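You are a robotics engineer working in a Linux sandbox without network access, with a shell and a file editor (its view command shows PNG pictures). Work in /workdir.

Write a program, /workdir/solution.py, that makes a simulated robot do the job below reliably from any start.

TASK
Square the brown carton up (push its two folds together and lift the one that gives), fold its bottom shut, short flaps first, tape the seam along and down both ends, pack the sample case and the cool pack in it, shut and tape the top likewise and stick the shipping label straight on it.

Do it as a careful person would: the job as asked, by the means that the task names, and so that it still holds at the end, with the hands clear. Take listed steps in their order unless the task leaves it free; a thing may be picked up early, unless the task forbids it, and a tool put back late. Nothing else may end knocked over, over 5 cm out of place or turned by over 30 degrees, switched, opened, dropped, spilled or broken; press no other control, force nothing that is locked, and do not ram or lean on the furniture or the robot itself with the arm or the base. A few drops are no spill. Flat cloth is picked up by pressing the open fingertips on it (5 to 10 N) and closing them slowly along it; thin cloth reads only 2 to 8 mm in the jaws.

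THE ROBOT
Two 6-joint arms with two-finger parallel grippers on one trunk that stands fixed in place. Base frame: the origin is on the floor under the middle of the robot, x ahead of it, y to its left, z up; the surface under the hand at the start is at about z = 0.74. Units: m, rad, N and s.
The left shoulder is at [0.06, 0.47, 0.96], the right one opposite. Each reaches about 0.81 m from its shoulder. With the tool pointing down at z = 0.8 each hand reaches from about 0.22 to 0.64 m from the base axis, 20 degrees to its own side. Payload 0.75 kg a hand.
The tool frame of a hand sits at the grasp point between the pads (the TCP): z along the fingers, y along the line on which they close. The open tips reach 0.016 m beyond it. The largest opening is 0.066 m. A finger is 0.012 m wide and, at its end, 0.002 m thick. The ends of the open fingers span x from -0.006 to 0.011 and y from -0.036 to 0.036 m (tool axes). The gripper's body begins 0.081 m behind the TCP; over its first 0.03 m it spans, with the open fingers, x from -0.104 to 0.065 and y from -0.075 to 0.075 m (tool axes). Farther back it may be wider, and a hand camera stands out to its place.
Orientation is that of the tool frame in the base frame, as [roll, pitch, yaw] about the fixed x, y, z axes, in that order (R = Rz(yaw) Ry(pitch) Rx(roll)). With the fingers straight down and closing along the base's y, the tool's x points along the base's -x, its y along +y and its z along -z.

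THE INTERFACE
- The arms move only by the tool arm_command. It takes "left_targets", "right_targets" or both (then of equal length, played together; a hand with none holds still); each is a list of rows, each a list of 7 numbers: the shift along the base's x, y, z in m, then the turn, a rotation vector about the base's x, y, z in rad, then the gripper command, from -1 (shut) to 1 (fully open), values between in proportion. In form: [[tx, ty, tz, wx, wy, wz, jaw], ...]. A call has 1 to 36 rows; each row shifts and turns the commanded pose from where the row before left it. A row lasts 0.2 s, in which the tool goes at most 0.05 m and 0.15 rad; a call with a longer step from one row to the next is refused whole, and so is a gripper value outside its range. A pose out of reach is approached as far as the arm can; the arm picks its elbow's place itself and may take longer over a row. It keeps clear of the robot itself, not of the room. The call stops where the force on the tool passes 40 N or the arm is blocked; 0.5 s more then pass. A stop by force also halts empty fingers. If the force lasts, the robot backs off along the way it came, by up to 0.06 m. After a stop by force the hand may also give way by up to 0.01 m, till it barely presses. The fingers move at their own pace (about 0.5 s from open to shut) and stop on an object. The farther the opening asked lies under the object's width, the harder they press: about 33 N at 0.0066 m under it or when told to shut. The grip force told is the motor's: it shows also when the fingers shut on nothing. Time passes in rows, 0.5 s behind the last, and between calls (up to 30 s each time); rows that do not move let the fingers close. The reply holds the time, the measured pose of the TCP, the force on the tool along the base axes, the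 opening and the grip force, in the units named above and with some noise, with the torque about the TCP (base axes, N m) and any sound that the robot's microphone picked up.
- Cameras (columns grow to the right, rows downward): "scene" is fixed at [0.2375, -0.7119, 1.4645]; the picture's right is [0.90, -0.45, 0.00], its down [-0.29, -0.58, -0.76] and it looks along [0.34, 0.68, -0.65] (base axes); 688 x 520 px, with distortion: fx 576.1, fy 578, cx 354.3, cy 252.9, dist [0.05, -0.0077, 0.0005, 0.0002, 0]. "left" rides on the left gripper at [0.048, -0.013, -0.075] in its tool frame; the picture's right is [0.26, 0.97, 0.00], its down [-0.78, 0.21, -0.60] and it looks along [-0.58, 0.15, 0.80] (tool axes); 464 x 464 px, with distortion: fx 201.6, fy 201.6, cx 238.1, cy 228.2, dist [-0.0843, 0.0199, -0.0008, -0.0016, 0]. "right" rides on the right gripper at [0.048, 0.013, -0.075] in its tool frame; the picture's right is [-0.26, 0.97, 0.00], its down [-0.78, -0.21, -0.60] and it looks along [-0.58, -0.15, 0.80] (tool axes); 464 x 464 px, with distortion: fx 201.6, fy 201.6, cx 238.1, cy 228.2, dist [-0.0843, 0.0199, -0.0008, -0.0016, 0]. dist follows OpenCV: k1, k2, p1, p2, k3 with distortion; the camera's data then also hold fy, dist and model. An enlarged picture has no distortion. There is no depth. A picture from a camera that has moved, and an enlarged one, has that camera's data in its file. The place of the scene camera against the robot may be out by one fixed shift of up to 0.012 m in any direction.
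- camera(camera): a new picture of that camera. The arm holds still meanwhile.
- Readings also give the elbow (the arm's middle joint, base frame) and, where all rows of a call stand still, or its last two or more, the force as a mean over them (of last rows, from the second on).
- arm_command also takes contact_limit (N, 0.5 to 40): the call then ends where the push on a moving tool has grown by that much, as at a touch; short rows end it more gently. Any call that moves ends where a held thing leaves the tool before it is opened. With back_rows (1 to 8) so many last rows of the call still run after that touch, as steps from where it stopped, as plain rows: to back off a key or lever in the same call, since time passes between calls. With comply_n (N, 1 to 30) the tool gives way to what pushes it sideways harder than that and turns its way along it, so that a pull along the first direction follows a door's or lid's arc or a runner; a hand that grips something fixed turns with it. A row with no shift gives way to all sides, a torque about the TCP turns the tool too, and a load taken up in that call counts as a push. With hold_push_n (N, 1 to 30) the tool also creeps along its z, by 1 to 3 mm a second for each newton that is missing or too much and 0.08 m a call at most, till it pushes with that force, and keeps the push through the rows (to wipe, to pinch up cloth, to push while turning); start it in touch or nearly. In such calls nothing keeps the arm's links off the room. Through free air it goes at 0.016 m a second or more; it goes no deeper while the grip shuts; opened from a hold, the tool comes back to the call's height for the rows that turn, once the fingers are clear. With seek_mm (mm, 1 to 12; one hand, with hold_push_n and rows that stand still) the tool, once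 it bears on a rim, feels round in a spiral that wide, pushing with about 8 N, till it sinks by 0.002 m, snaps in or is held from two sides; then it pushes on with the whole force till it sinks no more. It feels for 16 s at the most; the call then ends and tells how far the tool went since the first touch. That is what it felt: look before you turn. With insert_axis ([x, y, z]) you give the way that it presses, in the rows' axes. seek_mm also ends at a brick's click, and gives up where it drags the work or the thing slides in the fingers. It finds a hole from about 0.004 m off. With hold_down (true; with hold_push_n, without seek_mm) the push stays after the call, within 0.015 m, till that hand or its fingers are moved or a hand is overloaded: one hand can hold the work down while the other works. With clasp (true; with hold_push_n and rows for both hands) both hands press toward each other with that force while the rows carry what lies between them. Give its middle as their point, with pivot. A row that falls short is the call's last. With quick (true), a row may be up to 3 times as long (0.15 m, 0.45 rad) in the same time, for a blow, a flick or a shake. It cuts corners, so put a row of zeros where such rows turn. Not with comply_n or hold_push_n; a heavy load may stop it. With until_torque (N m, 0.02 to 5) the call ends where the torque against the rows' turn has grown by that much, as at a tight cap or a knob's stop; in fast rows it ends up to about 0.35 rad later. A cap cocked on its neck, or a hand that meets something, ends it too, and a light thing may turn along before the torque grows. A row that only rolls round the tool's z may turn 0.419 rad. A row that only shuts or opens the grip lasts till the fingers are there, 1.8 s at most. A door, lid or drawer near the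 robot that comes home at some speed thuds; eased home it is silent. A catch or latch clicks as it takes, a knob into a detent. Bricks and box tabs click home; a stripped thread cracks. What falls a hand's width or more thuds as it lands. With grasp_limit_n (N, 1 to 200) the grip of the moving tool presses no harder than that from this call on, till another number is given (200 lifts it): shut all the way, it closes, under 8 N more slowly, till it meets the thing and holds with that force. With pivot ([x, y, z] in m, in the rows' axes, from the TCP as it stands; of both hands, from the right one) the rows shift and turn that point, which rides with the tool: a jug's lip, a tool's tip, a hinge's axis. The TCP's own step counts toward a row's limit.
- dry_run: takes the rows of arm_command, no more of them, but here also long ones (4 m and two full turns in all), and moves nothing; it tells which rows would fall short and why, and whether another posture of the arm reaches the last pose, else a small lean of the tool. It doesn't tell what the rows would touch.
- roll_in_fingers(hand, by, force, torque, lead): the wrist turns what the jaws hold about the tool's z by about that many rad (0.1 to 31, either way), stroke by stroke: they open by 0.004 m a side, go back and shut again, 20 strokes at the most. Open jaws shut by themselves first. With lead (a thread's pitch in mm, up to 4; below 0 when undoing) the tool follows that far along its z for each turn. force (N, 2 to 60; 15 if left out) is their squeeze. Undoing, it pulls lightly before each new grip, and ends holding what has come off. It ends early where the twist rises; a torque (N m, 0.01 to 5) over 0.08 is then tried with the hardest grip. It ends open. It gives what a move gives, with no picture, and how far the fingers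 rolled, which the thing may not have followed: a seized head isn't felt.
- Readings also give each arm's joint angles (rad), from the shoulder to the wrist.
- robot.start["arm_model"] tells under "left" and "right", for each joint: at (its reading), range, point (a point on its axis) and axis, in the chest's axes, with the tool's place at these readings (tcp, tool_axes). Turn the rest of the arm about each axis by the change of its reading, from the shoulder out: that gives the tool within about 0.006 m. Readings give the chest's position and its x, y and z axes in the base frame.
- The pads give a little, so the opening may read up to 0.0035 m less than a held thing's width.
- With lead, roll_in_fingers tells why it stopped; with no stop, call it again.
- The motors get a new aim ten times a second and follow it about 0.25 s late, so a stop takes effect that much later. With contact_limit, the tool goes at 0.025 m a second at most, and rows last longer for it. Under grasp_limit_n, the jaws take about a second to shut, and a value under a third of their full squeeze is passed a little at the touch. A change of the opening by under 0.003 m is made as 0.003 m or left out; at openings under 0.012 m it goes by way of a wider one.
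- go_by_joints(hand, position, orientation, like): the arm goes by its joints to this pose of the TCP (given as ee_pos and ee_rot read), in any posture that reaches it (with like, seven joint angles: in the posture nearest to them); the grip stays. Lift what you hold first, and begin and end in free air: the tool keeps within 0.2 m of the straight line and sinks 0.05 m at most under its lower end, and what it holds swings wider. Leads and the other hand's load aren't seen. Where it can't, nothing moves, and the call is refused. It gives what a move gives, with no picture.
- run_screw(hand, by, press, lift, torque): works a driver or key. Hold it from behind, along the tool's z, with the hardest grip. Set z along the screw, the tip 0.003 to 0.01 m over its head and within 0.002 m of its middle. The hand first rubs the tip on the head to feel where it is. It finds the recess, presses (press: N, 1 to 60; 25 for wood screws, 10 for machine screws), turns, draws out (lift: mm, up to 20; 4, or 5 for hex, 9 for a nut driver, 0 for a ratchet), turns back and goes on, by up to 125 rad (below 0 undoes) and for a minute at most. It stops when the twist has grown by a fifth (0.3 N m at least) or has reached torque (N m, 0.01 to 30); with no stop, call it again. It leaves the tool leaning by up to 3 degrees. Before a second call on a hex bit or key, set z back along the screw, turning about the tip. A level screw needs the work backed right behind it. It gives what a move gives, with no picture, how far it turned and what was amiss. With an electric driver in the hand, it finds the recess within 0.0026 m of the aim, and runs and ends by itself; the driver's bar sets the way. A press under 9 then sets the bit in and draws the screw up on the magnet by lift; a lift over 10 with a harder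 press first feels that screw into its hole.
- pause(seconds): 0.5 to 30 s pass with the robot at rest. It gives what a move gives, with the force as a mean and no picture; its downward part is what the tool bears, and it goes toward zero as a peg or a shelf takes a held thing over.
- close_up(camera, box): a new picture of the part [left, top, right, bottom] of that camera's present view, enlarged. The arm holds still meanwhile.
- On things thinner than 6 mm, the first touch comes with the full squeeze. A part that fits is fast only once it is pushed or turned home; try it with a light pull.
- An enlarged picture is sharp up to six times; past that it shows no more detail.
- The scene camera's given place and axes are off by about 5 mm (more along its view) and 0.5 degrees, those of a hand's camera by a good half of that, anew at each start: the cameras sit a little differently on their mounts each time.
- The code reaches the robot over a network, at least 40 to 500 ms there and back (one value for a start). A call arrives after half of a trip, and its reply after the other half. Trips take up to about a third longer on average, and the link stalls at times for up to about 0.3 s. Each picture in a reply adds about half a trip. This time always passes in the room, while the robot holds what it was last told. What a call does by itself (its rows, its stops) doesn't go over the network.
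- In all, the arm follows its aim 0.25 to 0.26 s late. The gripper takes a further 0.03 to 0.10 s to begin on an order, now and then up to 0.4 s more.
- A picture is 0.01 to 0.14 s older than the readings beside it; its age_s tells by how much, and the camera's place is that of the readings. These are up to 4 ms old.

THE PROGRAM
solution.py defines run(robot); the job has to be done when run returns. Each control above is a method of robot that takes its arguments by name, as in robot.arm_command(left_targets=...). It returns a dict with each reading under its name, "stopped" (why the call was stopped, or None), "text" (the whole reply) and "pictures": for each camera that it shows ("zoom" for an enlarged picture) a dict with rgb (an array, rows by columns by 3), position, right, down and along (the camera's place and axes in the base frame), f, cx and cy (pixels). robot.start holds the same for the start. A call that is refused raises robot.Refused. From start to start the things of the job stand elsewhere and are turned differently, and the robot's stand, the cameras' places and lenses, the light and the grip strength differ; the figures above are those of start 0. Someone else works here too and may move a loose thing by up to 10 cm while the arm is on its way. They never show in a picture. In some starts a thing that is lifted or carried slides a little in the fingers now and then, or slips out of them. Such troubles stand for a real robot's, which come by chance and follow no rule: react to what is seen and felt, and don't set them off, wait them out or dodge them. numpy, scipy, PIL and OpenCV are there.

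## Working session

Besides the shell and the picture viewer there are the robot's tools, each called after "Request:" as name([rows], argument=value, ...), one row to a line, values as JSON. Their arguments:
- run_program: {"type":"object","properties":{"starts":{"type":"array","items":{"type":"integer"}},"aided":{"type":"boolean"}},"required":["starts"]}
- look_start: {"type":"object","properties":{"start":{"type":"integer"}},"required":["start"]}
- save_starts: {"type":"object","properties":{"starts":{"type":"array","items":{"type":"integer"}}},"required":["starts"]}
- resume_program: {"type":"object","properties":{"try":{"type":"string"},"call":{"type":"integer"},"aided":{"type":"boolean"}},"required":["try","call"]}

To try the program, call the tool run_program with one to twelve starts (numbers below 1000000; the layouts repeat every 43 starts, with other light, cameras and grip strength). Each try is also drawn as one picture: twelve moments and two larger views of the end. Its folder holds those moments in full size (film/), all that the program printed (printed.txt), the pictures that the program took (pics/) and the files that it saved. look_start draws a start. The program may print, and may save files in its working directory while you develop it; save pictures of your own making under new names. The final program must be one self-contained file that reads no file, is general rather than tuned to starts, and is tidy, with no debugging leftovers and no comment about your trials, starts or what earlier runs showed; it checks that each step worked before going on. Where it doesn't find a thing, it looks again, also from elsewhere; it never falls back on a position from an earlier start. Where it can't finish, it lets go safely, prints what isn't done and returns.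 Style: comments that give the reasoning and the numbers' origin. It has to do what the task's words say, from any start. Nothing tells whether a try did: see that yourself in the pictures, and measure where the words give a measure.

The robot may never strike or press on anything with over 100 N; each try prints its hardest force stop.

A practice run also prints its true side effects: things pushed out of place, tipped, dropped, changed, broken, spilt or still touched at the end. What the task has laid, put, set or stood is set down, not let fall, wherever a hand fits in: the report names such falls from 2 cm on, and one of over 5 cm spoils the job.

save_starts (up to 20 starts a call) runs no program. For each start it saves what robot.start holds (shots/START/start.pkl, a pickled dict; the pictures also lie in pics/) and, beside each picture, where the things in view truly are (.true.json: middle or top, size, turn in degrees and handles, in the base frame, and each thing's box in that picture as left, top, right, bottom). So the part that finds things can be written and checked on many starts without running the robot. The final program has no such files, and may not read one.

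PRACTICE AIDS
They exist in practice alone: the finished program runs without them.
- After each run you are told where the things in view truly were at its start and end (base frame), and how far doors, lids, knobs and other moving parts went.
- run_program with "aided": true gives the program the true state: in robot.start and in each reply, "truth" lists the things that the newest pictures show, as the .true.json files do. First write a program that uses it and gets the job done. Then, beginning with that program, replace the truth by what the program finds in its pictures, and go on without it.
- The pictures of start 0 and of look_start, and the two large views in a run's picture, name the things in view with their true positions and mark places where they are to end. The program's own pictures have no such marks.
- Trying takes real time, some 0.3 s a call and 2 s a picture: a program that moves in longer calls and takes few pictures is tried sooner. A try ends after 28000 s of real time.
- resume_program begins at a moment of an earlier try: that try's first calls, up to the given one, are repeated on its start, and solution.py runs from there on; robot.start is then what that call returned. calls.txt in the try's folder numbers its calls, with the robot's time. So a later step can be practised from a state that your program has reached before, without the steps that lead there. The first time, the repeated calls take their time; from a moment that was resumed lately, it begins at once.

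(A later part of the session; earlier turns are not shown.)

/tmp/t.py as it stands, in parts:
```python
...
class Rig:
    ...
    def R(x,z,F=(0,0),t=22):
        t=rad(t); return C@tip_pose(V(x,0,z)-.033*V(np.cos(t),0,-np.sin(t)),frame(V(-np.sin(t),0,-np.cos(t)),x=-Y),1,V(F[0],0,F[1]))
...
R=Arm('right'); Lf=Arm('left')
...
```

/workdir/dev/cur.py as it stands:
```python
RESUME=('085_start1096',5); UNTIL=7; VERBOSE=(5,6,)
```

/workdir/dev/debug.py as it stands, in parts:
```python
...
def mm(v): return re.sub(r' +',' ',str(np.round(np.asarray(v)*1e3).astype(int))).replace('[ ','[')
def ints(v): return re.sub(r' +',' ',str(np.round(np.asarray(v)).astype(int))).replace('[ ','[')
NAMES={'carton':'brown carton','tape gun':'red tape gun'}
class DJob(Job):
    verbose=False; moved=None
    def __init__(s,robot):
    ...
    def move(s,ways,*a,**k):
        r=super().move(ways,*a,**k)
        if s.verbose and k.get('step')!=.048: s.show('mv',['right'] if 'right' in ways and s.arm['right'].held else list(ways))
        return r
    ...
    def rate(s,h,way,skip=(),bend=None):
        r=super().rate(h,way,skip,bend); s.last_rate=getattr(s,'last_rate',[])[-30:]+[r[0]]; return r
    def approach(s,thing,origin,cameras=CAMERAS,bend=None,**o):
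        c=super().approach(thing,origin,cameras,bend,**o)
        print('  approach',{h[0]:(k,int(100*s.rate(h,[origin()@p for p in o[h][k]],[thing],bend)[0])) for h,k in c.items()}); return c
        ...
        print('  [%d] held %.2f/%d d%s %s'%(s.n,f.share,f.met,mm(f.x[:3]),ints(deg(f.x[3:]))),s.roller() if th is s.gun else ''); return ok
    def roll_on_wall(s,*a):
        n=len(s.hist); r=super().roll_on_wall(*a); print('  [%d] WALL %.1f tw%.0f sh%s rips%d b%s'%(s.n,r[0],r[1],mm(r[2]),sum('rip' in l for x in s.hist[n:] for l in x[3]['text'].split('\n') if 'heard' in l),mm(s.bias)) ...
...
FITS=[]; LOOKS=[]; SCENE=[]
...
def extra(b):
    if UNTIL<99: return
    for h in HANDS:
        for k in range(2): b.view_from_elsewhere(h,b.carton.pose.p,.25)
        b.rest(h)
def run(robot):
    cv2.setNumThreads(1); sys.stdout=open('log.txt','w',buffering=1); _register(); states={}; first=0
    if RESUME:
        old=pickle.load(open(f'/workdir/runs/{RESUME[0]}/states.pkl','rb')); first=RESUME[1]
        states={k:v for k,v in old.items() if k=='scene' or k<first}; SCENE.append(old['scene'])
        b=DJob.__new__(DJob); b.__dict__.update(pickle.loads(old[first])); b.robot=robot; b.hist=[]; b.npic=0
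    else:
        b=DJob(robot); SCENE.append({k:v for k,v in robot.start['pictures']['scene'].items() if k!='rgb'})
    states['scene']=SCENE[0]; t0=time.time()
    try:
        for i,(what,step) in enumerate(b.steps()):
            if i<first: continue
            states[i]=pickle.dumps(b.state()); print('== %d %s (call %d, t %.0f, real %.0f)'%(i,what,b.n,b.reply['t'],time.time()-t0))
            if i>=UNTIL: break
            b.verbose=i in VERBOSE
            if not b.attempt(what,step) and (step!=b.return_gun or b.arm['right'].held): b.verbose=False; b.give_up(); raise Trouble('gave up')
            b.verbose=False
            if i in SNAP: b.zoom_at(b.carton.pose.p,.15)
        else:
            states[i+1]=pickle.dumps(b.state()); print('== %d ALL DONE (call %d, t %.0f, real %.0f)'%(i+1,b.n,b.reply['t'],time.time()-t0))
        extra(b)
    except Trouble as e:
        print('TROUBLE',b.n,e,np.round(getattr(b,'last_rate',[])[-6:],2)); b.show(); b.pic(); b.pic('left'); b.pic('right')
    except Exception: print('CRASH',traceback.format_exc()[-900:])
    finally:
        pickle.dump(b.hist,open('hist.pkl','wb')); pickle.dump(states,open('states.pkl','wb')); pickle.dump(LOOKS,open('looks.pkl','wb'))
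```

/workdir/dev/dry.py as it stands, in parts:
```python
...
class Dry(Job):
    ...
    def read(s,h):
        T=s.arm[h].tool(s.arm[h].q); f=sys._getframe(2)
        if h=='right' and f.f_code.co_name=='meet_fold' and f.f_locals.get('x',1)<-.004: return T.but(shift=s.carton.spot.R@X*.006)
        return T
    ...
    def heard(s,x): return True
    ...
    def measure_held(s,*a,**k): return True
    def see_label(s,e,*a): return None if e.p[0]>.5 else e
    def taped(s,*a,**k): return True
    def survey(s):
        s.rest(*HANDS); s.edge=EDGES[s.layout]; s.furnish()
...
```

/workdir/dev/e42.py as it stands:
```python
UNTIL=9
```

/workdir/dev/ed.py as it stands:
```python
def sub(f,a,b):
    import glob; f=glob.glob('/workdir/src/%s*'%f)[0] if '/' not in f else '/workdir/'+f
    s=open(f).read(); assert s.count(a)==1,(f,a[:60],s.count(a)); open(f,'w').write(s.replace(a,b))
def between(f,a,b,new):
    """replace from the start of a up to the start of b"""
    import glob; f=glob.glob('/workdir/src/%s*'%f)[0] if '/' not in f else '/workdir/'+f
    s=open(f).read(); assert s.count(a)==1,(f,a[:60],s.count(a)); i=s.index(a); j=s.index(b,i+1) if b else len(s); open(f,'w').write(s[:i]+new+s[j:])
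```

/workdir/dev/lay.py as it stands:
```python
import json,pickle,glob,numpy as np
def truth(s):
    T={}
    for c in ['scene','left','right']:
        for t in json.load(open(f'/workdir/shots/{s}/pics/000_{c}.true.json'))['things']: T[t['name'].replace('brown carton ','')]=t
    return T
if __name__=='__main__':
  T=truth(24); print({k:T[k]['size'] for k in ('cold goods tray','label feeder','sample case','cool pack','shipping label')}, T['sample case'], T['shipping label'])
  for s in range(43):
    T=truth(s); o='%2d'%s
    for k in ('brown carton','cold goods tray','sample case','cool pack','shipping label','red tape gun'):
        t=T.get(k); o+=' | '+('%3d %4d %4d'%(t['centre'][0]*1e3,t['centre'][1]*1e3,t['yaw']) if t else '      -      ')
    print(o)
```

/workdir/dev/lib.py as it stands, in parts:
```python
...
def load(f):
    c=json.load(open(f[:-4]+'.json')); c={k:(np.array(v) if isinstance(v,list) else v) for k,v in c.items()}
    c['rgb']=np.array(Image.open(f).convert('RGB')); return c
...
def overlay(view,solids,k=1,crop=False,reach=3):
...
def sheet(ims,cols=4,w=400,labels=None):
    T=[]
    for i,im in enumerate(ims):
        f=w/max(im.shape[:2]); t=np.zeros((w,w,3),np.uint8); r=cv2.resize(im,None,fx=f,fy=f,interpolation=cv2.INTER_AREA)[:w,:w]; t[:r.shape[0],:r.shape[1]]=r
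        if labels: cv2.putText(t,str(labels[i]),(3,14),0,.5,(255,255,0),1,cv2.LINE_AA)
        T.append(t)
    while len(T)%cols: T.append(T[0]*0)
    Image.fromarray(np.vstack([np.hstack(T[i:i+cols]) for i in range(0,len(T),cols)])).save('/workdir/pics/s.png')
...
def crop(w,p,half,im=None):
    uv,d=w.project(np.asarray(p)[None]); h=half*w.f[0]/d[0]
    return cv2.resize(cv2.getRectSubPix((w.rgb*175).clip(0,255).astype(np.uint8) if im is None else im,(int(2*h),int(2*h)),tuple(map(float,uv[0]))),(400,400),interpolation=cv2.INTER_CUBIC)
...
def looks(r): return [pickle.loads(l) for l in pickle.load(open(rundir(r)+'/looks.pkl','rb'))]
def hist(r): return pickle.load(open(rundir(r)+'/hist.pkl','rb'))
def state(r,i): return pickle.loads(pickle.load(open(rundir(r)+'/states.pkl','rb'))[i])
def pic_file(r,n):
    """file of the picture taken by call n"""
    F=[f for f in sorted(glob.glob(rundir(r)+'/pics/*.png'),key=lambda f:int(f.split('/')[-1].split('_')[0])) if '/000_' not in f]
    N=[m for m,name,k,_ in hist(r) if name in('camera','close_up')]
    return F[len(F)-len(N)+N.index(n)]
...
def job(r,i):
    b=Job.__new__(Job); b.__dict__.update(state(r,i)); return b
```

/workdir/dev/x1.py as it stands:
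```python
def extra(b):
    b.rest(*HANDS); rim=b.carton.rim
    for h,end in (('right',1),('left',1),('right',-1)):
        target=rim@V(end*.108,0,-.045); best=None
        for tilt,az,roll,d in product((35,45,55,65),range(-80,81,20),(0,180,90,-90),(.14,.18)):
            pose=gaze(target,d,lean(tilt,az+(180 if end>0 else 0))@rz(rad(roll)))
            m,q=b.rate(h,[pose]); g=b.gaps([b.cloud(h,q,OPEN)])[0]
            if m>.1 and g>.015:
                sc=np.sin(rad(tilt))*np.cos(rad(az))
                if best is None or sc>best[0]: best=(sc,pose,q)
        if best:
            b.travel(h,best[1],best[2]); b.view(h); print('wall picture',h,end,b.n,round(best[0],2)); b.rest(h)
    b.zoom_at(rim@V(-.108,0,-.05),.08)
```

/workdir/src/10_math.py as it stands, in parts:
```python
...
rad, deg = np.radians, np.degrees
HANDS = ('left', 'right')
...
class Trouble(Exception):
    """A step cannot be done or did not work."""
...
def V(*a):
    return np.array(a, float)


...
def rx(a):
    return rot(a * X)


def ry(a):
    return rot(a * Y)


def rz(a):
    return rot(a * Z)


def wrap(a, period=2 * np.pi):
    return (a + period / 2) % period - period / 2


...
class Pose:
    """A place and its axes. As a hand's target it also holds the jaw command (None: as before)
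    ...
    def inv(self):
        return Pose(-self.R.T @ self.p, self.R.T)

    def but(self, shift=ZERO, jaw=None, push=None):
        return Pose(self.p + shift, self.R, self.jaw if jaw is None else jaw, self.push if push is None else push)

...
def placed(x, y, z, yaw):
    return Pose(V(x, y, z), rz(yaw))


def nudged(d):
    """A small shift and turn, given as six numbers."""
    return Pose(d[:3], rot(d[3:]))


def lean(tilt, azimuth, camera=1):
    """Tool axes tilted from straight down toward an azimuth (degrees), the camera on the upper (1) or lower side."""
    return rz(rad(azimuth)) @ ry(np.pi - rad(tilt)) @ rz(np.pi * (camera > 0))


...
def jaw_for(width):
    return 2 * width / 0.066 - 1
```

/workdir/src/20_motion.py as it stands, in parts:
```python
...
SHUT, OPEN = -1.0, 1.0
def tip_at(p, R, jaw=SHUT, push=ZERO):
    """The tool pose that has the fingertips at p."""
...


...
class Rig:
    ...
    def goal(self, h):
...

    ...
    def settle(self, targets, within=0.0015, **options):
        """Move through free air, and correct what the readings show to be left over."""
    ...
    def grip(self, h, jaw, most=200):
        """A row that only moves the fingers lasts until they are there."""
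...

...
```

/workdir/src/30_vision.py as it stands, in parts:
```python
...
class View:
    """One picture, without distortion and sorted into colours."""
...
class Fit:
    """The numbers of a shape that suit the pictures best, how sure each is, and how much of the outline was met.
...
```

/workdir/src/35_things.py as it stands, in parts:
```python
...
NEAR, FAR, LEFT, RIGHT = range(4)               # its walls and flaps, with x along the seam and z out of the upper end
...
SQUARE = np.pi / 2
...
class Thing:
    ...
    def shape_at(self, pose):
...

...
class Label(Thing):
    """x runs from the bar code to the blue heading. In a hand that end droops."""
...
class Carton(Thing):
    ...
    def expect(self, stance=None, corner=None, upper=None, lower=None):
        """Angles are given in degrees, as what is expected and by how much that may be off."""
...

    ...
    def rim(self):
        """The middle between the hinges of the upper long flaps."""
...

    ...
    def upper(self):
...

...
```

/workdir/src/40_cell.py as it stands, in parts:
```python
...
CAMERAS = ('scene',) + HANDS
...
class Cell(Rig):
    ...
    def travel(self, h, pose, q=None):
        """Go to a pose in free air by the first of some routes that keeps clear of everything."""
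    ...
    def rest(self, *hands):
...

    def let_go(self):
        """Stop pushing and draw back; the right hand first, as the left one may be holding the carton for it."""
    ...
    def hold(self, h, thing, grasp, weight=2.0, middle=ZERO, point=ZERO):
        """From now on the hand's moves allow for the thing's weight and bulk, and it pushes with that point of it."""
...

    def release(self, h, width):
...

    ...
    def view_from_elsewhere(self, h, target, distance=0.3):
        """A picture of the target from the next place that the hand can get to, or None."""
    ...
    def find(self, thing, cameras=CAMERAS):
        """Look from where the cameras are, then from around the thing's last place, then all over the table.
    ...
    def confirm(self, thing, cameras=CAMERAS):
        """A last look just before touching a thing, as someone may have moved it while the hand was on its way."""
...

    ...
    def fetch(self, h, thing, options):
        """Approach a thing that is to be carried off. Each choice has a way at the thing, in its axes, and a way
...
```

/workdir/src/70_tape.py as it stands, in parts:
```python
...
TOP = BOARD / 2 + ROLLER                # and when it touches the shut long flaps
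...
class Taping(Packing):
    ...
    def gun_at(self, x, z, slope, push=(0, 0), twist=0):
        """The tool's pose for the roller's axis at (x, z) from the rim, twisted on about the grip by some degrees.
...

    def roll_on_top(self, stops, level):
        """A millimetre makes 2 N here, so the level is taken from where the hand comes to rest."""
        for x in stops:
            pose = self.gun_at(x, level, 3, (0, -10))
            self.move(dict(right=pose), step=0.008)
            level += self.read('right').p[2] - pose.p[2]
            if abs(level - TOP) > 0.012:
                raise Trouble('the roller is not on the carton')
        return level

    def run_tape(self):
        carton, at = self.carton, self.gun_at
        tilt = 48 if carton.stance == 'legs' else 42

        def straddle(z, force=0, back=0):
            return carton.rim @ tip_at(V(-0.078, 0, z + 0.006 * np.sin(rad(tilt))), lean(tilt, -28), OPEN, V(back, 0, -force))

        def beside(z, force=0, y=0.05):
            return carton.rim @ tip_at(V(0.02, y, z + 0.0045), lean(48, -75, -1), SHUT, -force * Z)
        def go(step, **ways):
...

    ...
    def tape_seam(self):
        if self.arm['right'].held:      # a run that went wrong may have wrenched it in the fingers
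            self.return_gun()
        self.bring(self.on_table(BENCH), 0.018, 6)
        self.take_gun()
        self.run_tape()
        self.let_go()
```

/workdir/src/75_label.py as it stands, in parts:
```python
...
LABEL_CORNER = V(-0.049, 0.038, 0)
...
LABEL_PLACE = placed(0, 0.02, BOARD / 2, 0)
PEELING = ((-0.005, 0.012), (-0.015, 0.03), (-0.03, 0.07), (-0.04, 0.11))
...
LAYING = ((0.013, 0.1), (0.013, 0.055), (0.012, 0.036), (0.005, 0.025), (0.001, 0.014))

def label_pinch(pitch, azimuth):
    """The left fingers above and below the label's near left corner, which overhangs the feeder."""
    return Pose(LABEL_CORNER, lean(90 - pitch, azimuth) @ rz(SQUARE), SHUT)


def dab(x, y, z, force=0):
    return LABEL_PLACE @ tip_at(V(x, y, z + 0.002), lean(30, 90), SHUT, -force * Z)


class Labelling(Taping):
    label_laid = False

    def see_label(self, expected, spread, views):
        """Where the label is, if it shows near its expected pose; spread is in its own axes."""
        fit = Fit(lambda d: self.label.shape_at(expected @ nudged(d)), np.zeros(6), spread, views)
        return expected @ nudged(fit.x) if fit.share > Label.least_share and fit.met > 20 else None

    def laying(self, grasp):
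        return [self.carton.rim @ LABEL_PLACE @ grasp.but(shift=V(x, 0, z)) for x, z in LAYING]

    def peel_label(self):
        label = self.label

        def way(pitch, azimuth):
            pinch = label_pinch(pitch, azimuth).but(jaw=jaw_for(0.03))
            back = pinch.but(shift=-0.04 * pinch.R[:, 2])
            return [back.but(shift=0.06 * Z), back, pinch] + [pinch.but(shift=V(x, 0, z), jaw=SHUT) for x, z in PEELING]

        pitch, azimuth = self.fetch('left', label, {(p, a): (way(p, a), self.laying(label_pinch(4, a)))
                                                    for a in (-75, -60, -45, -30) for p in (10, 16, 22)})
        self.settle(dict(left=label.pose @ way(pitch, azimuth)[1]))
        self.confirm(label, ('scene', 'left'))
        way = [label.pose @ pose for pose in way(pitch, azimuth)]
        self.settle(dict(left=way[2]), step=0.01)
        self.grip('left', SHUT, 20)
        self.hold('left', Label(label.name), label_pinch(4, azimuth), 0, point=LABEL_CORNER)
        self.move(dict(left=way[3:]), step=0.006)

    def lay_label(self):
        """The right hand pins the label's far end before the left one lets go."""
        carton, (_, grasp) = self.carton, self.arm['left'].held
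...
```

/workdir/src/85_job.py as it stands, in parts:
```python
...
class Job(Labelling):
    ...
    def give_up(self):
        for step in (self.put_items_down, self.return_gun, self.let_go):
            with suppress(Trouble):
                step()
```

```bash
cd /workdir && sed -n '/^class Label/,$p' src/35_things.py; sed -n '/^class Thing/,/^class Carton/p' src/35_things.py; sed -n '/^class View/,$p' src/30_vision.py | head -190
```

```text
class Label(Thing):
    """x runs from the bar code to the blue heading. In a hand that end droops."""
    solids = [('blue', block(V(0.0485, 0, 0), (0.0095, 0.0385, 1e-4))), ('white', block(V(-0.009, 0, 0), (0.048, 0.0385, 1e-4)))]
    boxes = [((0, 0, -0.015), (0.057, 0.038, 0.02))]
    least_share = 0.5


class FedLabel(Label):
    """Still on its feeder, which the bar code's end overhangs."""
    level = TABLE + 0.0746
    boxes = [((0.026, 0, -0.0375), (0.06, 0.06, 0.0375)), (ZERO, (0.057, 0.038, 0.001))]


class Carton(Thing):
    """x also holds the angle between a long and a short wall, and how far the upper and the lower flaps are folded in.
    It lies as a 'tube' on a long wall, stands on the 'legs' of its open flaps, lies on an 'end' or stands 'upright';
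    that is the same as turned 'over', but for which end counts as the upper one."""
    turns = rad(np.arange(-75, 76, 15))
    loose = np.r_[0.02, 0.02, 0.15, rad(0.3), np.full(8, rad(0.2))]
    least_share = 0.7

    def __init__(self, name):
        super().__init__(name)
        self.stance, self.x[2:4] = 'tube', (-SQUARE, rad(2))
        self.former = []        # while it is being turned: the state that it may fall back into

    @property
    def state(self):
        return self.stance, self.x, self.loose

    @state.setter
    def state(self, state):
        self.stance, self.x, self.loose = state

    def variants(self):
        """The states that a step which went wrong may have left."""
        states = self.former + [self.state]
        if self.stance == 'tube':
            changes = [dict(corner=(corner, 20)) for corner in (2, 40, 85)]
        elif self.stance == 'end' or self.former:
            changes = []
        else:
            short = np.maximum(self.upper[:LEFT], 75)
            changes = [dict(upper=(upper, 20)) for upper in (self.upper, (*short, *self.upper[LEFT:]), (*short, 45, 45))]
        for change in changes:
            self.expect(**change)
            states.append(self.state)
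        return states

    def expect(self, stance=None, corner=None, upper=None, lower=None):
        """Angles are given in degrees, as what is expected and by how much that may be off."""
        self.stance, self.x, self.loose = stance or self.stance, self.x.copy(), self.loose.copy()
        for part, angles in ((slice(3, 4), corner), (slice(4, 8), upper), (slice(8, 12), lower)):
            if angles is not None:
                self.x[part], self.loose[part] = rad(angles[0]), rad(angles[1])

    def frame(self, x, stance=None):
        spot, stance = placed(x[0], x[1], TABLE, x[2]), stance or self.stance
        if stance == 'tube':       # here x and y are the middle of the lower wall, and the bottom end faces the robot
            return spot @ Pose(V(WIDTH / 2 * np.cos(x[3]), 0, BOARD + WIDTH / 2 * np.sin(x[3])), rx(SQUARE))
        if stance == 'end':
            return spot @ Pose((LENGTH / 2 + BOARD) * Z, ry(-SQUARE))
        if stance == 'over':
            return spot @ Pose((HEIGHT + BOARD) / 2 * Z, ry(np.pi))
        return spot.but(shift=(HEIGHT / 2 + (FLAP if stance == 'legs' else BOARD / 2)) * Z)

    @property
    def spot(self):
        return placed(self.x[0], self.x[1], TABLE, self.x[2])

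    @property
    def rim(self):
        """The middle between the hinges of the upper long flaps."""
        return self.pose.but(shift=HEIGHT / 2 * Z)

    @property
    def upper(self):
        return deg(self.x[4:8])

    def panels(self, x):
        across = V(np.cos(x[3]), np.sin(x[3]), 0)
        walls = [(s * LENGTH / 2 * X, across, WIDTH, s * np.cross(across, Z), HEIGHT / 2 - BOARD) for s in (-1, 1)]
        walls += [(s * WIDTH / 2 * across, X, LENGTH, s * Y, HEIGHT / 2) for s in (1, -1)]
        for (middle, along, length, out, half), *angles in zip(walls, x[4:8], x[8:12]):
            middle = middle + out * BOARD / 2
            yield middle, V(length / 2, BOARD / 2, half), V(along, out, Z)
            for end, a in zip((Z, -Z), angles):
                way, face = end * np.cos(a) - out * np.sin(a), out * np.cos(a) + end * np.sin(a)
                yield middle + end * half + way * FLAP / 2, V(length / 2 - SLIT, BOARD / 2, FLAP / 2), V(along, face, way)

    def shape(self, x):
        K = self.frame(x)
        return [('card', K @ block(*panel)) for panel in self.panels(x)]

    def bounds(self):
        corners = np.vstack([block(*panel) for panel in self.panels(self.x)])
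        low, high = corners.min(0), corners.max(0)
        return [(self.pose @ Pose((low + high) / 2, np.eye(3)), (high - low) / 2)]


class Thing:
    """A rigid thing that lies on the table. x holds its place and yaw, and for some things more."""
    level = TABLE           # the height of its frame
    turns = rad(np.arange(-180, 180, 20))       # the turns from its last yaw that a search tries
    loose = V(0.02, 0.02, 0.15)         # how far x may have changed since it was last seen
    solids, boxes = [], []              # in its own axes: what it looks like, and what the hands must keep out of
    least_share = 0.6       # of its outline that has to be met
    thickness = 0           # between the fingers

    def __init__(self, name):
        self.name, self.x, self.seen = name, np.zeros(len(self.loose)), False

    def frame(self, x):
        return placed(x[0], x[1], self.level, x[2])

    @property
    def pose(self):
        return self.frame(self.x)

    def put(self, pose):
        self.x = np.r_[pose.p[:2], pose.yaw, self.x[3:]]

    def shape(self, x):
        return self.shape_at(self.frame(x))

    def shape_at(self, pose):
        return [(colour, pose @ corners) for colour, corners in self.solids]

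    def bounds(self):
        return [(self.pose @ Pose(V(*middle), np.eye(3)), V(*half)) for middle, half in self.boxes]


class Item(Thing):
    """A box with rounded edges; x also holds the height of what it lies on."""
    turns = rad(np.arange(-80, 90, 20))
    loose = V(0.02, 0.02, 0.15, 0.002)

    def __init__(self, name, colour, size, radius):
        super().__init__(name)
        self.half, self.thickness = V(*size) / 2, size[1]
        self.x[3] = TABLE + 0.004
        bulges = ((1, 0, 0), (0, 1, 0), (0, 0, 1), (1, 1, 0), (1, 0, 1), (0, 1, 1))
        self.solids = [(colour, np.vstack([CUBE * (self.half - 0.0006 - radius + radius * unit(d)) for d in bulges]))]
        self.boxes = [(ZERO, self.half)]

    def frame(self, x):
        return placed(x[0], x[1], x[3] + self.half[2], x[2])


class Gun(Thing):
    """Axes: x from the handle to the roller, y to the blade's side, z along the roller."""
    level = TABLE + 0.029
    roller = V(0.1415, -0.0505, 0)
    least_share, thickness = 0.74, 0.022
    solids = [('red', np.vstack([block(V(-0.0885, -0.017, 0), (0.0635, *half)) for half in ((0.009, 0.0135), (0.011, 0.0115))])),
              ('red', drum(0.037, 0.009, 0.0355, 0.0235, 0.0245)), ('roll', drum(0.037, 0.009, 0.053, -0.024, 0.0245))]
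    boxes = [((-0.089, -0.017, -0.006), (0.065, 0.012, 0.023)), ((0.027, 0.009, 0), (0.063, 0.054, 0.029)),
             ((0.115, -0.04, 0), (0.04, 0.024, 0.029))]


class Label(Thing):
    """x runs from the bar code to the blue heading. In a hand that end droops."""
    solids = [('blue', block(V(0.0485, 0, 0), (0.0095, 0.0385, 1e-4))), ('white', block(V(-0.009, 0, 0), (0.048, 0.0385, 1e-4)))]
    boxes = [((0, 0, -0.015), (0.057, 0.038, 0.02))]
    least_share = 0.5


class FedLabel(Label):
    """Still on its feeder, which the bar code's end overhangs."""
    level = TABLE + 0.0746
    boxes = [((0.026, 0, -0.0375), (0.06, 0.06, 0.0375)), (ZERO, (0.057, 0.038, 0.001))]


class Carton(Thing):
class View:
    """One picture, without distortion and sorted into colours."""

    def __init__(self, optics, name, picture):
        self.optics, self.eye = optics, optics.eye[name]
        self.raw = given_pose(picture) @ self.eye.told.inv()
        self.q = self.eye.arm.unchain(self.raw, self.eye.arm.q) if self.eye.arm else None
        self.f, self.c = V(picture['f'], picture.get('fy', picture['f'])), V(picture['cx'], picture['cy'])
        rgb = np.asarray(picture['rgb'], np.uint8)
        if 'dist' in picture:
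            K = V((self.f[0], 0, self.c[0]), (0, self.f[1], self.c[1]), (0, 0, 1))
            rgb = cv2.undistort(rgb, K, V(*picture['dist']))
        self.size = V(*rgb.shape[1::-1])
        self.place()
        if self.eye.white is None:
            self.eye.white = self.table_colour(rgb)
        self.rgb = ((rgb + 1.0) / self.eye.white).astype(np.float32)
        self.masks = self.sort_colours()

    def carried(self, fault):
        return self.eye.arm.tool(self.q, fault) if self.eye.arm else self.raw @ nudged(fault)

    def place(self, fault=None, slip=np.zeros(6)):
        self.carrier = self.carried((self.optics.fault if fault is None else fault)[self.eye.part]) @ nudged(slip)
        self.camera = self.carrier @ self.eye.mount

    def sway(self):
        """How each fault shifts and turns what carries the camera, in its own axes."""
        fault, sway = self.optics.fault[self.eye.part], np.zeros((6, 36))
        back = self.carried(fault).inv()
        moved = [back @ self.carried(fault + d) for d in 1e-4 * np.eye(len(fault))]
        sway[:, self.eye.part] = V(*[np.r_[m.p, rotvec(m.R)] for m in moved]).T / 1e-4
        return sway

    def project(self, points):
        d = (points - self.camera.p) @ self.camera.R
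        return self.c + self.f * d[..., :2] / np.maximum(d[..., 2:], 0.02), d[..., 2]

    def sees(self, uv, depth, border=3):
        return (depth > 0.03) & (uv > border).all(-1) & (uv < self.size - 1 - border).all(-1)

    def on_level(self, uv, z):
        d = np.concatenate([(uv - self.c) / self.f, np.ones(uv.shape[:-1] + (1,))], -1) @ self.camera.R.T
        return self.camera.p + d * (z - self.camera.p[2]) / np.minimum(d[..., 2:], -0.05)

    def table_colour(self, rgb):
        """The commonest pale colour where the table must be."""
        x, y = np.meshgrid(np.arange(0.27, 0.75, 0.008), np.arange(-0.5, 0.6, 0.008))
        uv, depth = self.project(np.column_stack([x.ravel(), y.ravel(), np.full(x.size, TABLE)]))
        u, v = uv[self.sees(uv, depth)].astype(int).T
        p = cv2.blur(rgb, (5, 5))[v, u] + 1.0
        tint = np.log(p[:, ::2] / p[:, 1:2])
        pale = (p[:, 1] > 80) & (np.abs(tint - (-0.11, -0.03)) < 0.23).all(1)
        if pale.sum() < 100:
            raise Trouble('the %s camera does not see the table' % self.eye.name)
        p, tint = p[pale], tint[pale]
        near = np.linalg.norm(tint[::10, None] - tint, axis=2) < 0.03
        return np.median(p[near[(near @ p[:, 1]).argmax()]], 0)

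    def sort_colours(self):
        """Tints are log(R/G) and log(B/G): card (0.33, -0.43), tape (0.5, -0.9), sample case (0.75, -1.0),
        gun (1.1, -0.2), cool pack (-0.2, 0.15), label (0.12, -0.1); the robot is dark and nearly grey."""
        R, G, B = cv2.split(cv2.GaussianBlur(self.rgb, (0, 0), 0.8) + 0.01)
        r, b, top = np.log(R / G), np.log(B / G), np.maximum(np.maximum(R, G), B)
        warm = (r - b > 0.52) & (R - B > 0.07)
        red = (r > 0.25) & (r + b > 0.28) & (R > 0.1)
        orange = warm & ~red & (r > 0.59 - np.maximum(0, b + 0.75) * 0.35)
        card = warm & ~red & ~orange & (r > 0.2)
        masks = dict(card=card, orange=orange, red=red, roll=red | warm & (r - b > 0.98),
                     blue=(b - r > 0.17) & (b > 0.03) & (top > 0.2), white=(top > 0.85) & (r > 0.05) & ~warm,
                     black=(top < 0.36) & ~warm, dim=(top < 0.5) & ~warm)
        for colour, mask in masks.items():
            square = np.ones((7, 7) if colour == 'dim' else (3, 3), np.uint8)       # blurred edges look dim too
            mask = cv2.morphologyEx(cv2.morphologyEx(mask.astype(np.uint8), cv2.MORPH_OPEN, square), cv2.MORPH_CLOSE, square)
            if colour in ('orange', 'blue', 'white'):       # these have print on them
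                cv2.drawContours(mask, cv2.findContours(mask, cv2.RETR_EXTERNAL, cv2.CHAIN_APPROX_SIMPLE)[0], -1, 1, -1)
            masks[colour] = mask
        return masks

    def blank(self, solids):
        """Take these solids for part of the robot, whatever colour they reflect."""
        cover = cv2.dilate(sum(self.draw(solids).values()), np.ones((13, 13), np.uint8))
        self.masks = {colour: mask | cover if colour == 'dim' else mask & ~cover for colour, mask in self.masks.items()}

    def hidden(self, colour):
        """Where the robot may be in the way. White and black things are told by brightness alone."""
        return self.masks['dim'] * (colour not in ('white', 'black')) & ~self.masks[colour]

    def draw(self, solids, scale=1.0):
        """For each colour, the part of the picture that the solids cover."""
        covers = {}
        for colour, corners in solids:
            cover = covers.setdefault(colour, np.zeros((self.size[::-1] * scale).astype(int), np.uint8))
            uv, depth = self.project(corners)
            if depth.max() > 0.03:
                cv2.fillConvexPoly(cover, cv2.convexHull((uv * scale * 8).astype(np.int32)), 1, shift=3)
        return covers

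    def outline(self, solids):
        """Samples of the outline: their colours, the weights of the corners that they lie between, their places
        in the picture and the way out."""
        corners = np.vstack([c for _, c in solids])
        at, _ = self.project(corners)
        first, hulls, samples = 0, [], []
        for colour, own in solids:
            i = first + cv2.convexHull(at[first:first + len(own)].astype(np.float32), returnPoints=False)[:, 0]
            j = np.roll(i, -1)
            lengths = np.linalg.norm(at[j] - at[i], axis=1)
            normals = (at[j] - at[i])[:, ::-1] * (1, -1) / (lengths[:, None] + 1e-9)
            hulls.append((colour, normals, (normals * at[i]).sum(1)))
            for a, b, normal, count in zip(i, j, normals, np.minimum(80, lengths / SAMPLE_STEP + 0.5).astype(int)):
                samples += [(len(hulls) - 1, a, b, (k + 0.5) / count, *normal) for k in range(count)]
            first += len(own)
        samples = V(*samples).reshape(-1, 6)
        (owner, a, b), share, out = samples[:, :3].astype(int).T, samples[:, 3], samples[:, 4:]
        colours = np.array([colour for colour, _ in solids])[owner]
        weights = np.eye(first)[a] * (1 - share[:, None]) + np.eye(first)[b] * share[:, None]
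        uv, depth = self.project(weights @ corners)
        keep = self.sees(uv, depth, 5)
        for colour, normals, limits in hulls:
            for beyond in (0.1, 3):
                keep &= (colours != colour) | ((uv + beyond * out) @ normals.T > limits).any(1)
        return colours[keep], weights[keep], uv[keep], out[keep]

    def edges(self, colour, uv, out, reach):
        """How far outward of each sample the colour ends (nan: nowhere near), and which samples can be judged."""
        t = np.arange(-reach - 3, reach + 4)
        line = uv[:, None] + t[:, None] * out[:, None]
        inside, hidden = sample(self.masks[colour], line) > 0, sample(self.hidden(colour), line, 1) > 0
        ends = inside[:, 2:-4] & inside[:, 3:-3] & ~inside[:, 4:-2] & ~inside[:, 6:] & ~hidden[:, 5:-1] & ~hidden[:, 6:]
        cost = np.where(ends, np.abs(t[3:-3] + 0.5), np.inf)
        rough = t[3:-3][cost.argmin(1)] + 0.5
        # To a fraction of a pixel: the middle of the contrast's fall.
        s = np.arange(-3.5, 4)
        line = uv[:, None] + (rough[:, None] + s)[..., None] * out[:, None]
        fall = np.maximum(0, -np.diff(sample(self.rgb, line, smooth=True) @ V(*CONTRAST[colour]), axis=1)) ** 2 + 1e-12
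        offset = np.where(ends.any(1), rough + fall @ (s[1:] - 0.5) / fall.sum(1), np.nan)
        behind = sum(sample(self.masks[c], uv - 3 * out) for c in ('card', 'orange', 'blue') if c != colour) * ~inside[:, reach]
        return offset, ~hidden[:, reach:reach + 7].any(1) & (behind == 0)


def table_edge(views):
    """The x at which the table begins; its edge runs across in front of the robot."""
    xs, ys = np.arange(0.17, 0.4, 0.002), np.arange(-0.45, 0.3, 0.005)
    points = np.stack([*np.meshgrid(xs, ys, indexing='ij'), np.full((len(xs), len(ys)), TABLE)], -1)
    count = 0
    for view in views:
        uv, depth = view.project(points)
        R, G, B = np.log(sample(view.rgb, uv, smooth=True) + 0.01).transpose(2, 0, 1)
        count = count + (view.sees(uv, depth) & (G > -0.5) & (np.abs(R - G) < 0.08) & (np.abs(B - G) < 0.08)).sum(1)
    rise = [count[k:k + 6].sum() - 2 * count[k - 6:k].sum() for k in range(6, len(xs) - 6)]
    return xs[6 + int(np.argmax(rise))]


def sample(image, uv, beyond=0, smooth=False):
    flat = uv.reshape(-1, 1, 2).astype(np.float32)
    if not len(flat):
        return np.zeros(uv.shape[:-1] + image.shape[2:])
    parts = [cv2.remap(image, flat[k:k + 30000], None, cv2.INTER_LINEAR if smooth else cv2.INTER_NEAREST, borderValue=beyond)
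             for k in range(0, len(flat), 30000)]
    return np.concatenate(parts).reshape(uv.shape[:-1] + image.shape[2:])


class Fit:
    """The numbers of a shape that suit the pictures best, how sure each is, and how much of the outline was met.
    The cameras' faults and slips are solved for as well, unless the shape is fixed to the hand that looks."""

    def __init__(self, shape, guess, spread, views, reaches=(20, 12, 8, 5, 3, 3), in_hand=False):
        optics, n = views[0].optics, len(guess)
        start = np.r_[guess, optics.fault, np.zeros(6 * len(views))]
        prior = np.linalg.inv(block_diag(np.diag(V(*spread) ** 2), optics.covariance,
                                         *[np.diag(SLIP[view.eye.kind] ** 2) for view in views]))
        sways = [np.hstack([view.sway(), np.eye(6 * len(views))[6 * i:6 * i + 6]]) * (not in_hand) for i, view in enumerate(views)]
        state = start
        for reach in reaches:
            for view, slip in zip(views, state[n + 36:].reshape(-1, 6)):
                view.place(state[n:n + 36], slip)
            J, offsets, judged = self.measure(shape, state[:n], views, sways, reach)
            J, e, step = J[np.isfinite(offsets)], offsets[np.isfinite(offsets)], 0 * state
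            # Edges that belong to something else lose their weight round by round.
            for scale in (reach, reach / 2, reach / 4):
                w = 1 / (1 + ((e - J @ step) / scale) ** 2) / max(EDGE_NOISE, reach / 2) ** 2
                normal = prior + J.T @ (w[:, None] * J)
                step = np.linalg.solve(normal, J.T @ (w * e) - prior @ (state - start))
            state = state + step
        covariance = np.linalg.inv(normal)
        self.x, self.spread = state[:n], np.sqrt(np.diag(covariance)[:n])
        self.fault, self.covariance = state[n:n + 36], covariance[n:n + 36, n:n + 36]
        self.met = int((np.abs(np.nan_to_num(offsets, nan=9))[judged] < 2.5).sum())
        self.share = self.met / max(1, judged.sum())
```

```bash
cd /workdir && sed -n '/^def look_views/,$p' dev/lib.py; cat > dev/l1.py <<'E'
exec(open('/workdir/dev/lib.py').read())
ims=[]
for r in sys.argv[1:]:
    L=looks(r); H=hist(r); S=state(r,15); J=job(r,15); n15=S['n']; n16=state(r,16)['n']
    l=[l for l in L if n15<l['n']<n16 and l['thing'].name=='carton' and l['ok']][-1]
    cams=[(n,k['camera']) for n,name,k,_ in H if name=='camera' and l['n']<n<=n16]
    O=l['optics']; rim=l['thing'].rim
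    def view(n,name):
        rep=[h[3] for h in H if h[0]<=n and 'left_ee_pos' in h[3]][-1]
        for h in HANDS: O.eye[h].arm.q=np.delete(rep[h+'_joint angles'],2)
        return View(O,name,load(pic_file(r,n)))
    lab=Label('l'); T=state(r,16)['T']; t=T['shipping label']
    true=rim.inv()@placed(*t['centre'],rad(t['yaw']+90))
    print(r,cams,'true',(true.p*1e3).round(),round(deg(wrap(true.yaw,np.pi)),1))
    for nm,cs,exp,sp in (('hover',cams[:2],rim@LABEL_PLACE@Pose(V(.013-.003,0,.055-.018),ry(rad(20))),[.008,.008,.008,.15,.2,.2]),('end',cams[-3:],rim@LABEL_PLACE,[.015,.015,.001,.01,.01,.2])):
        vs=[view(*c) for c in cs]
        f=Fit(lambda d: lab.shape_at(exp@nudged(d)),np.zeros(6),sp,vs)
        P=rim.inv()@exp@nudged(f.x)
        print('  ',nm,'%.2f/%d'%(f.share,f.met),(P.p*1e3).round(),'yaw %.1f'%deg(P.yaw),'x',deg(f.x[3:]).round(1),'sd',deg(f.spread[3:]).round(1))
        if nm=='hover':
            for w in vs: ims.append(crop(w,exp.p,.09,overlay(w,lab.shape_at(exp@nudged(f.x)))))
sheet(ims,5,240)
E
python3 dev/l1.py 085_start1079 085_start1085 085_start1088 085_start1089 085_start1109
```

```text
def look_views(r,l):
    O=l['optics']; W=[]
    for name,n,q in l['pictures']:
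        if q is not None: O.eye[name].arm.q=q
        W.append(View(O,name,load(pic_file(r,n))))
    return W
def job(r,i):
    b=Job.__new__(Job); b.__dict__.update(state(r,i)); return b
085_start1079 [(753, 'scene'), (754, 'right'), (769, 'scene'), (770, 'left'), (771, 'right')] true [ 3. 19.  2.] 0.5
   hover 0.76/89 [ 6. 18. 39.] yaw 2.0 x [14.1 -3.9  2.4] sd [1.5 1.1 1.1]
   end 0.75/121 [-2. 18.  2.] yaw -0.1 x [ 0.1  0.  -0.1] sd [0.5 0.5 0.7]
085_start1085 [(692, 'scene'), (693, 'right'), (705, 'scene'), (706, 'left'), (707, 'right')] true [-1. 19.  2.] -1.2
   hover 0.78/82 [ 5. 21. 38.] yaw 1.7 x [14.8 -2.8  2. ] sd [1.3 1.3 1.3]
   end 0.71/108 [-1. 19.  2.] yaw -0.9 x [-0.1 -0.  -0.9] sd [0.5 0.5 0.8]
085_start1088 [(808, 'scene'), (809, 'right'), (821, 'scene'), (822, 'left'), (823, 'right')] true [-1. 29.  2.] 1.2
   hover 0.79/83 [11. 23. 42.] yaw 4.3 x [13.7 -3.4  4.5] sd [1.2 1.5 1.1]
   end 0.71/108 [ 1. 24.  2.] yaw 1.6 x [-0.1  0.   1.6] sd [0.5 0.5 0.8]
085_start1089 [(749, 'scene'), (750, 'right'), (763, 'scene'), (764, 'left'), (765, 'right')] true [-2. 19.  2.] 0.3
   hover 0.80/90 [ 6. 22. 43.] yaw 2.7 x [14.1 -5.3  3.3] sd [1.1 1.  1.1]
   end 0.74/120 [-3. 20.  2.] yaw 0.2 x [ 0.  -0.   0.2] sd [0.5 0.5 0.7]
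085_start1109 [(763, 'scene'), (764, 'right'), (778, 'scene'), (779, 'left'), (780, 'right')] true [ 2. 21.  2.] -0.5
   hover 0.82/92 [11. 23. 46.] yaw 3.1 x [14.1 -4.5  3.6] sd [1.4 1.5 0.9]
   end 0.73/119 [ 1. 23.  2.] yaw -0.1 x [ 0.1  0.  -0.1] sd [0.5 0.5 0.7]
```

```bash
cd /workdir && for r in 085_start1077 085_start1079 085_start1085 085_start1088 085_start1089 085_start1096 085_start1104 085_start1109 087 091; do echo -n "$r: "; cat runs/$r*/log.txt | grep -E 'mv est\[-?[0-9]+ -?[0-9]+ (5|6|7|8|9|1[0-3])\] s[2-6] ' | sed -E 's/.*true\[(-?[0-9]+) (-?[0-9]+).*w2[0-9] ?(rip)?/\1,\2\3/' | tr '\n' ' '; echo; done | cut -c1-330
```

```text
085_start1077: 98,-1rip 95,-2 96,-2 71,-5rip 39,-5rip 10,-4rip -25,-4rip -62,-2rip -90,-3rip 97,-3rip 97,-3 97,-3 71,-5rip 40,-6rip 10,-3rip -25,-3rip -62,-5rip -91,-4rip 96,-2rip 96,-2 96,-4 69,-4rip 41,-6rip 8,-5rip -27,-5rip -61,-5rip -85,-4rip 
085_start1079: 94,-3rip 95,-3 95,-2 72,-5rip 40,-5rip 9,-4rip -25,-3rip -62,-5rip -88,-3rip -103,0rip 97,-2rip 99,-2 99,-2 72,-4rip 42,-4rip 11,-4rip -22,-3rip -60,-3rip -88,-3rip 
085_start1085: 94,1rip 95,1 94,-2 67,-1rip 36,-1rip 7,-3rip -29,-3rip -63,-3rip -90,-3rip 98,-4rip 95,-4 95,-4 71,-6rip 37,-5rip 7,-4rip -26,-3rip -62,-4rip -89,-2rip 
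085_start1088: 102,-8rip 101,-6 100,-8 76,-10rip 49,-10rip 16,-10rip -19,-11rip -80,-9rip 92,-7rip 94,-7 92,-7 67,-7rip 34,-8rip 7,-6rip -26,-6rip -64,-8rip -90,-5rip -107,-2 
085_start1089: 94,-3rip 93,-3 91,-4 64,-7rip 32,-6rip 2,-4rip -33,-5rip -69,-5rip -95,-4rip 94,-1rip 94,-1 94,-2 63,-3rip 35,-5rip 6,-5rip -31,-3rip -64,-3rip -92,-2rip 
085_start1096: 
085_start1104: 92,-6rip 91,-6 92,-5 63,-9rip 34,-7rip 4,-7rip -32,-6rip -69,-8rip -96,-6rip -108,-5 
085_start1109: 91,-3rip 91,-4 89,-4 62,-6rip 29,-7rip 1,-5rip -34,-4rip -70,-5rip -97,-5rip -107,-3 92,-4rip 92,-4 92,-4rip 64,-6rip 33,-5rip 2,-5rip -34,-5rip -66,-6rip -96,-5rip -102,-3 
087: 94,-2rip 93,-2 93,0 65,-5rip 37,-3rip 6,-4rip -27,-3rip -66,-3rip -92,-2rip 97,-4rip 94,-4 93,-5 67,-5rip 37,-9rip 6,-6rip -28,-6rip -66,-8rip -91,-7rip 
091: 95,-4rip 96,-2 92,-5 65,-7rip 34,-7rip 3,-6rip -30,-6rip -67,-6rip -95,-6rip 
```

```bash
cd /workdir && python3 - <<'E'
exec(open('/workdir/dev/ed.py').read())
between('70','    def roll_on_top','    def run_tape','''    def roll_on_top(self, stops, level):
        """A millimetre makes 2 N here, so the level is taken from where the hand comes to rest. The push bends
        the arm 4 mm to the right."""
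        for last, x in zip(stops[:1] + stops, stops):
            pose = self.gun_at(x, level, 3, (0, -10)).but(shift=0.004 * Y)
            self.move(dict(right=pose), step=0.008)
            level += self.read('right').p[2] - pose.p[2]
            if abs(level - TOP) > 0.012 or last - x > 0.025 and not self.heard('rip'):
                raise Trouble('the roller lays no tape on the seam')
        return level

''')
sub('70',"""        self.run_tape()
        self.let_go()
""","""        self.run_tape()
        self.let_go()
        # Without tape the long flaps spring back to 50 degrees.
        self.carton.expect(upper=(90, (0.5, 0.5, 10, 10)))
        self.find(self.carton, ('scene', 'left'))
        if self.carton.upper[LEFT:].min() < 70:
            raise Trouble('the tape does not hold the flaps')
        self.carton.expect(upper=(90, 0.5))
""")
s=open('/workdir/src/75_label.py').read()
i=s.index('def label_pinch')
s=s[:i].rstrip('\n')+'''
# How it hangs from its corner, from where it would be if it were stiff.
DROOP = Pose(V(-0.006, 0.001, -0.015), rz(rad(2.7)) @ ry(rad(16)) @ rx(rad(14)))


'''+'''def label_pinch(pitch, azimuth):
    """The left fingers above and below the label's near left corner, which overhangs the feeder."""
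    return Pose(LABEL_CORNER, lean(90 - pitch, azimuth) @ rz(SQUARE), SHUT)


def peeling(pitch, azimuth):
    """The way to the label's corner and up with it, in its axes."""
    pinch = label_pinch(pitch, azimuth).but(jaw=jaw_for(0.03))
    back = pinch.but(shift=-0.04 * pinch.R[:, 2])
    return [back.but(shift=0.06 * Z), back, pinch] + [pinch.but(shift=V(x, 0, z), jaw=SHUT) for x, z in PEELING]


def dab(x, z, force=0):
    return LABEL_PLACE @ tip_at(V(x, 0, z + 0.002), lean(30, 90), SHUT, -force * Z)


class Labelling(Taping):
    peeled_by = None        # the left hand's way, while it holds the label
    label_laid = label_pressed = False

    def see_label(self, expected, spread, views):
        """Where the label is, if it shows near its expected pose; spread is in its own axes."""
        fit = Fit(lambda d: self.label.shape_at(expected @ nudged(d)), np.zeros(6), spread, views)
        return expected @ nudged(fit.x) if fit.share > Label.least_share and fit.met > 20 else None

    def laying(self, grasp):
        return [self.carton.rim @ LABEL_PLACE @ grasp.but(shift=V(x, 0, z)) for x, z in LAYING]

    def peel_label(self):
        label = self.label
        pitch, azimuth = self.fetch('left', label, {(p, a): (peeling(p, a), self.laying(label_pinch(4, a)))
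                                                    for a in (-75, -60, -45, -30) for p in (10, 16, 22)})
        self.settle(dict(left=label.pose @ peeling(pitch, azimuth)[1]))
        self.confirm(label, ('scene', 'left'))
        self.peeled_by = [label.pose @ pose for pose in peeling(pitch, azimuth)]
        self.settle(dict(left=self.peeled_by[2]), step=0.01)
        self.grip('left', SHUT, 20)
        self.hold('left', Label(label.name), label_pinch(4, azimuth), 0, point=LABEL_CORNER)
        self.move(dict(left=self.peeled_by[3:]), step=0.006)

    def put_label_back(self):
        held = self.arm['left'].held
        if held and isinstance(held[0], Label):
            way = self.peeled_by[::-1]
            self.travel('left', way[0])
            self.move(dict(left=way[:-2]), step=0.006)
            self.release('left', 0.03)
            self.move(dict(left=way[-2:]), step=0.01)

    def lay_label(self):
        """The right hand pins the label's far end before the left one lets go."""
        carton, (_, grasp) = self.carton, self.arm['left'].held
        way = self.laying(grasp)
        self.travel('left', way[0], self.rate('left', way, [carton])[1])
        self.confirm(carton, ('scene', 'right'))
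        self.settle(dict(left=self.laying(grasp)[1]))
        views, hanging = [self.view(name) for name in ('scene', 'right')], self.read('left') @ grasp.inv() @ DROOP
        seen = self.see_label(hanging, [0.008] * 3 + [0.15, 0.15, 0.2], views)
        if seen:        # it may have turned about the pinch
            grasp = Pose(grasp.p, rz(hanging.yaw - seen.yaw) @ grasp.R, SHUT)
            self.settle(dict(left=self.laying(grasp)[1]))
        elif self.see_label(self.label.pose, [0.005] * 3 + [0.02] * 3, views):
            self.release('left', 0.03)
            raise Trouble('the label has not come off its feeder')
        self.move(dict(left=self.laying(grasp)[2:]), step=0.004)
        way = [carton.rim @ pose for pose in (dab(0.045, 0.06), dab(0.045, 0))]
        self.travel('right', way[0], self.rate('right', way, [carton])[1])
        self.settle(dict(right=way[1].but(shift=0.015 * Z)))
        self.move(dict(right=[way[1], way[1].but(push=-6 * Z)]), step=0.005)
        self.release('left', 0.012)
        self.label_laid, pose = True, self.goal('left')
        self.move(dict(left=[pose.but(shift=-0.05 * pose.R[:, 2]), pose.but(shift=0.05 * Z - 0.1 * pose.R[:, 2])]), step=0.008)
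        self.move(dict(right=[way[1], way[0]]), step=0.008)

    def press_label(self):
        """Stroking would drag the carton along, so the label is dabbed down strip by strip."""
        carton = self.carton
        self.approach(carton, lambda: carton.rim, right={0: [dab(0.045, 0.06), dab(0.045, 0), dab(-0.05, 0)]})
        self.settle(dict(right=carton.rim @ dab(0.03, 0.012)))
        way = [dab(x, z, force) for x in np.linspace(0.03, -0.05, 6) for z, force in ((0.008, 0), (0, 0), (0, 6), (0, 0), (0.008, 0))]
        self.move(dict(right=[carton.rim @ pose for pose in way + [dab(-0.05, 0.08)]]), step=0.008)
        self.label_pressed = True

    def check_label(self):
        self.rest(*HANDS)
        self.find(self.carton)
        place, spread = self.carton.rim @ LABEL_PLACE, (0.015, 0.015, 0.001, 0.01, 0.01, 0.2)
        seen = self.see_label(place, spread, [self.view(name) for name in CAMERAS])
        for h in HANDS:
            if not seen:
                view = self.view_from_elsewhere(h, place.p, 0.25)
                seen = view and self.see_label(place, spread, [view])
                self.rest(h)
        if not seen or abs(wrap(seen.yaw - place.yaw)) > rad(6):
            raise Trouble('the label is not seen lying straight on the carton')

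    def label_carton(self):
        if not self.label_laid:
            self.find(self.carton)
            if not self.arm['left'].held:
                self.peel_label()
            self.lay_label()
        if not self.label_pressed:
            self.press_label()
        self.check_label()
'''
open('/workdir/src/75_label.py','w').write(s)
sub('85',"(self.put_items_down, self.return_gun, self.let_go)","(self.put_items_down, self.put_label_back, self.return_gun, self.let_go)")
s=open('/workdir/dev/debug.py').read()
s=s.replace("""    def roll_on_wall(s,*a):""","""    def see_label(s,e,*a):
        r=super().see_label(e,*a); f=FITS[-1]; print('  [%d] LABEL %.2f/%d'%(s.n,f.share,f.met),mm(f.x[:3]),deg(f.x[3:]).round(1),'dyaw %.1f'%deg(r.yaw-e.yaw) if r else ''); return r
    def roll_on_wall(s,*a):""")
i=s.index('def extra(b):'); j=s.index('def run(robot)')
s=s[:i]+open('/workdir/dev/x1.py').read().replace("    b.rest(*HANDS); rim","    if UNTIL<99: return\n    b.rest(*HANDS); rim")+s[j:]
open('/workdir/dev/debug.py','w').write(s)
E
echo "VERBOSE=(1,5,13,15)" > dev/cur.py; ./mk.sh dev/cur.py; python3 -c "import solution"
```

```text
(no output)
```

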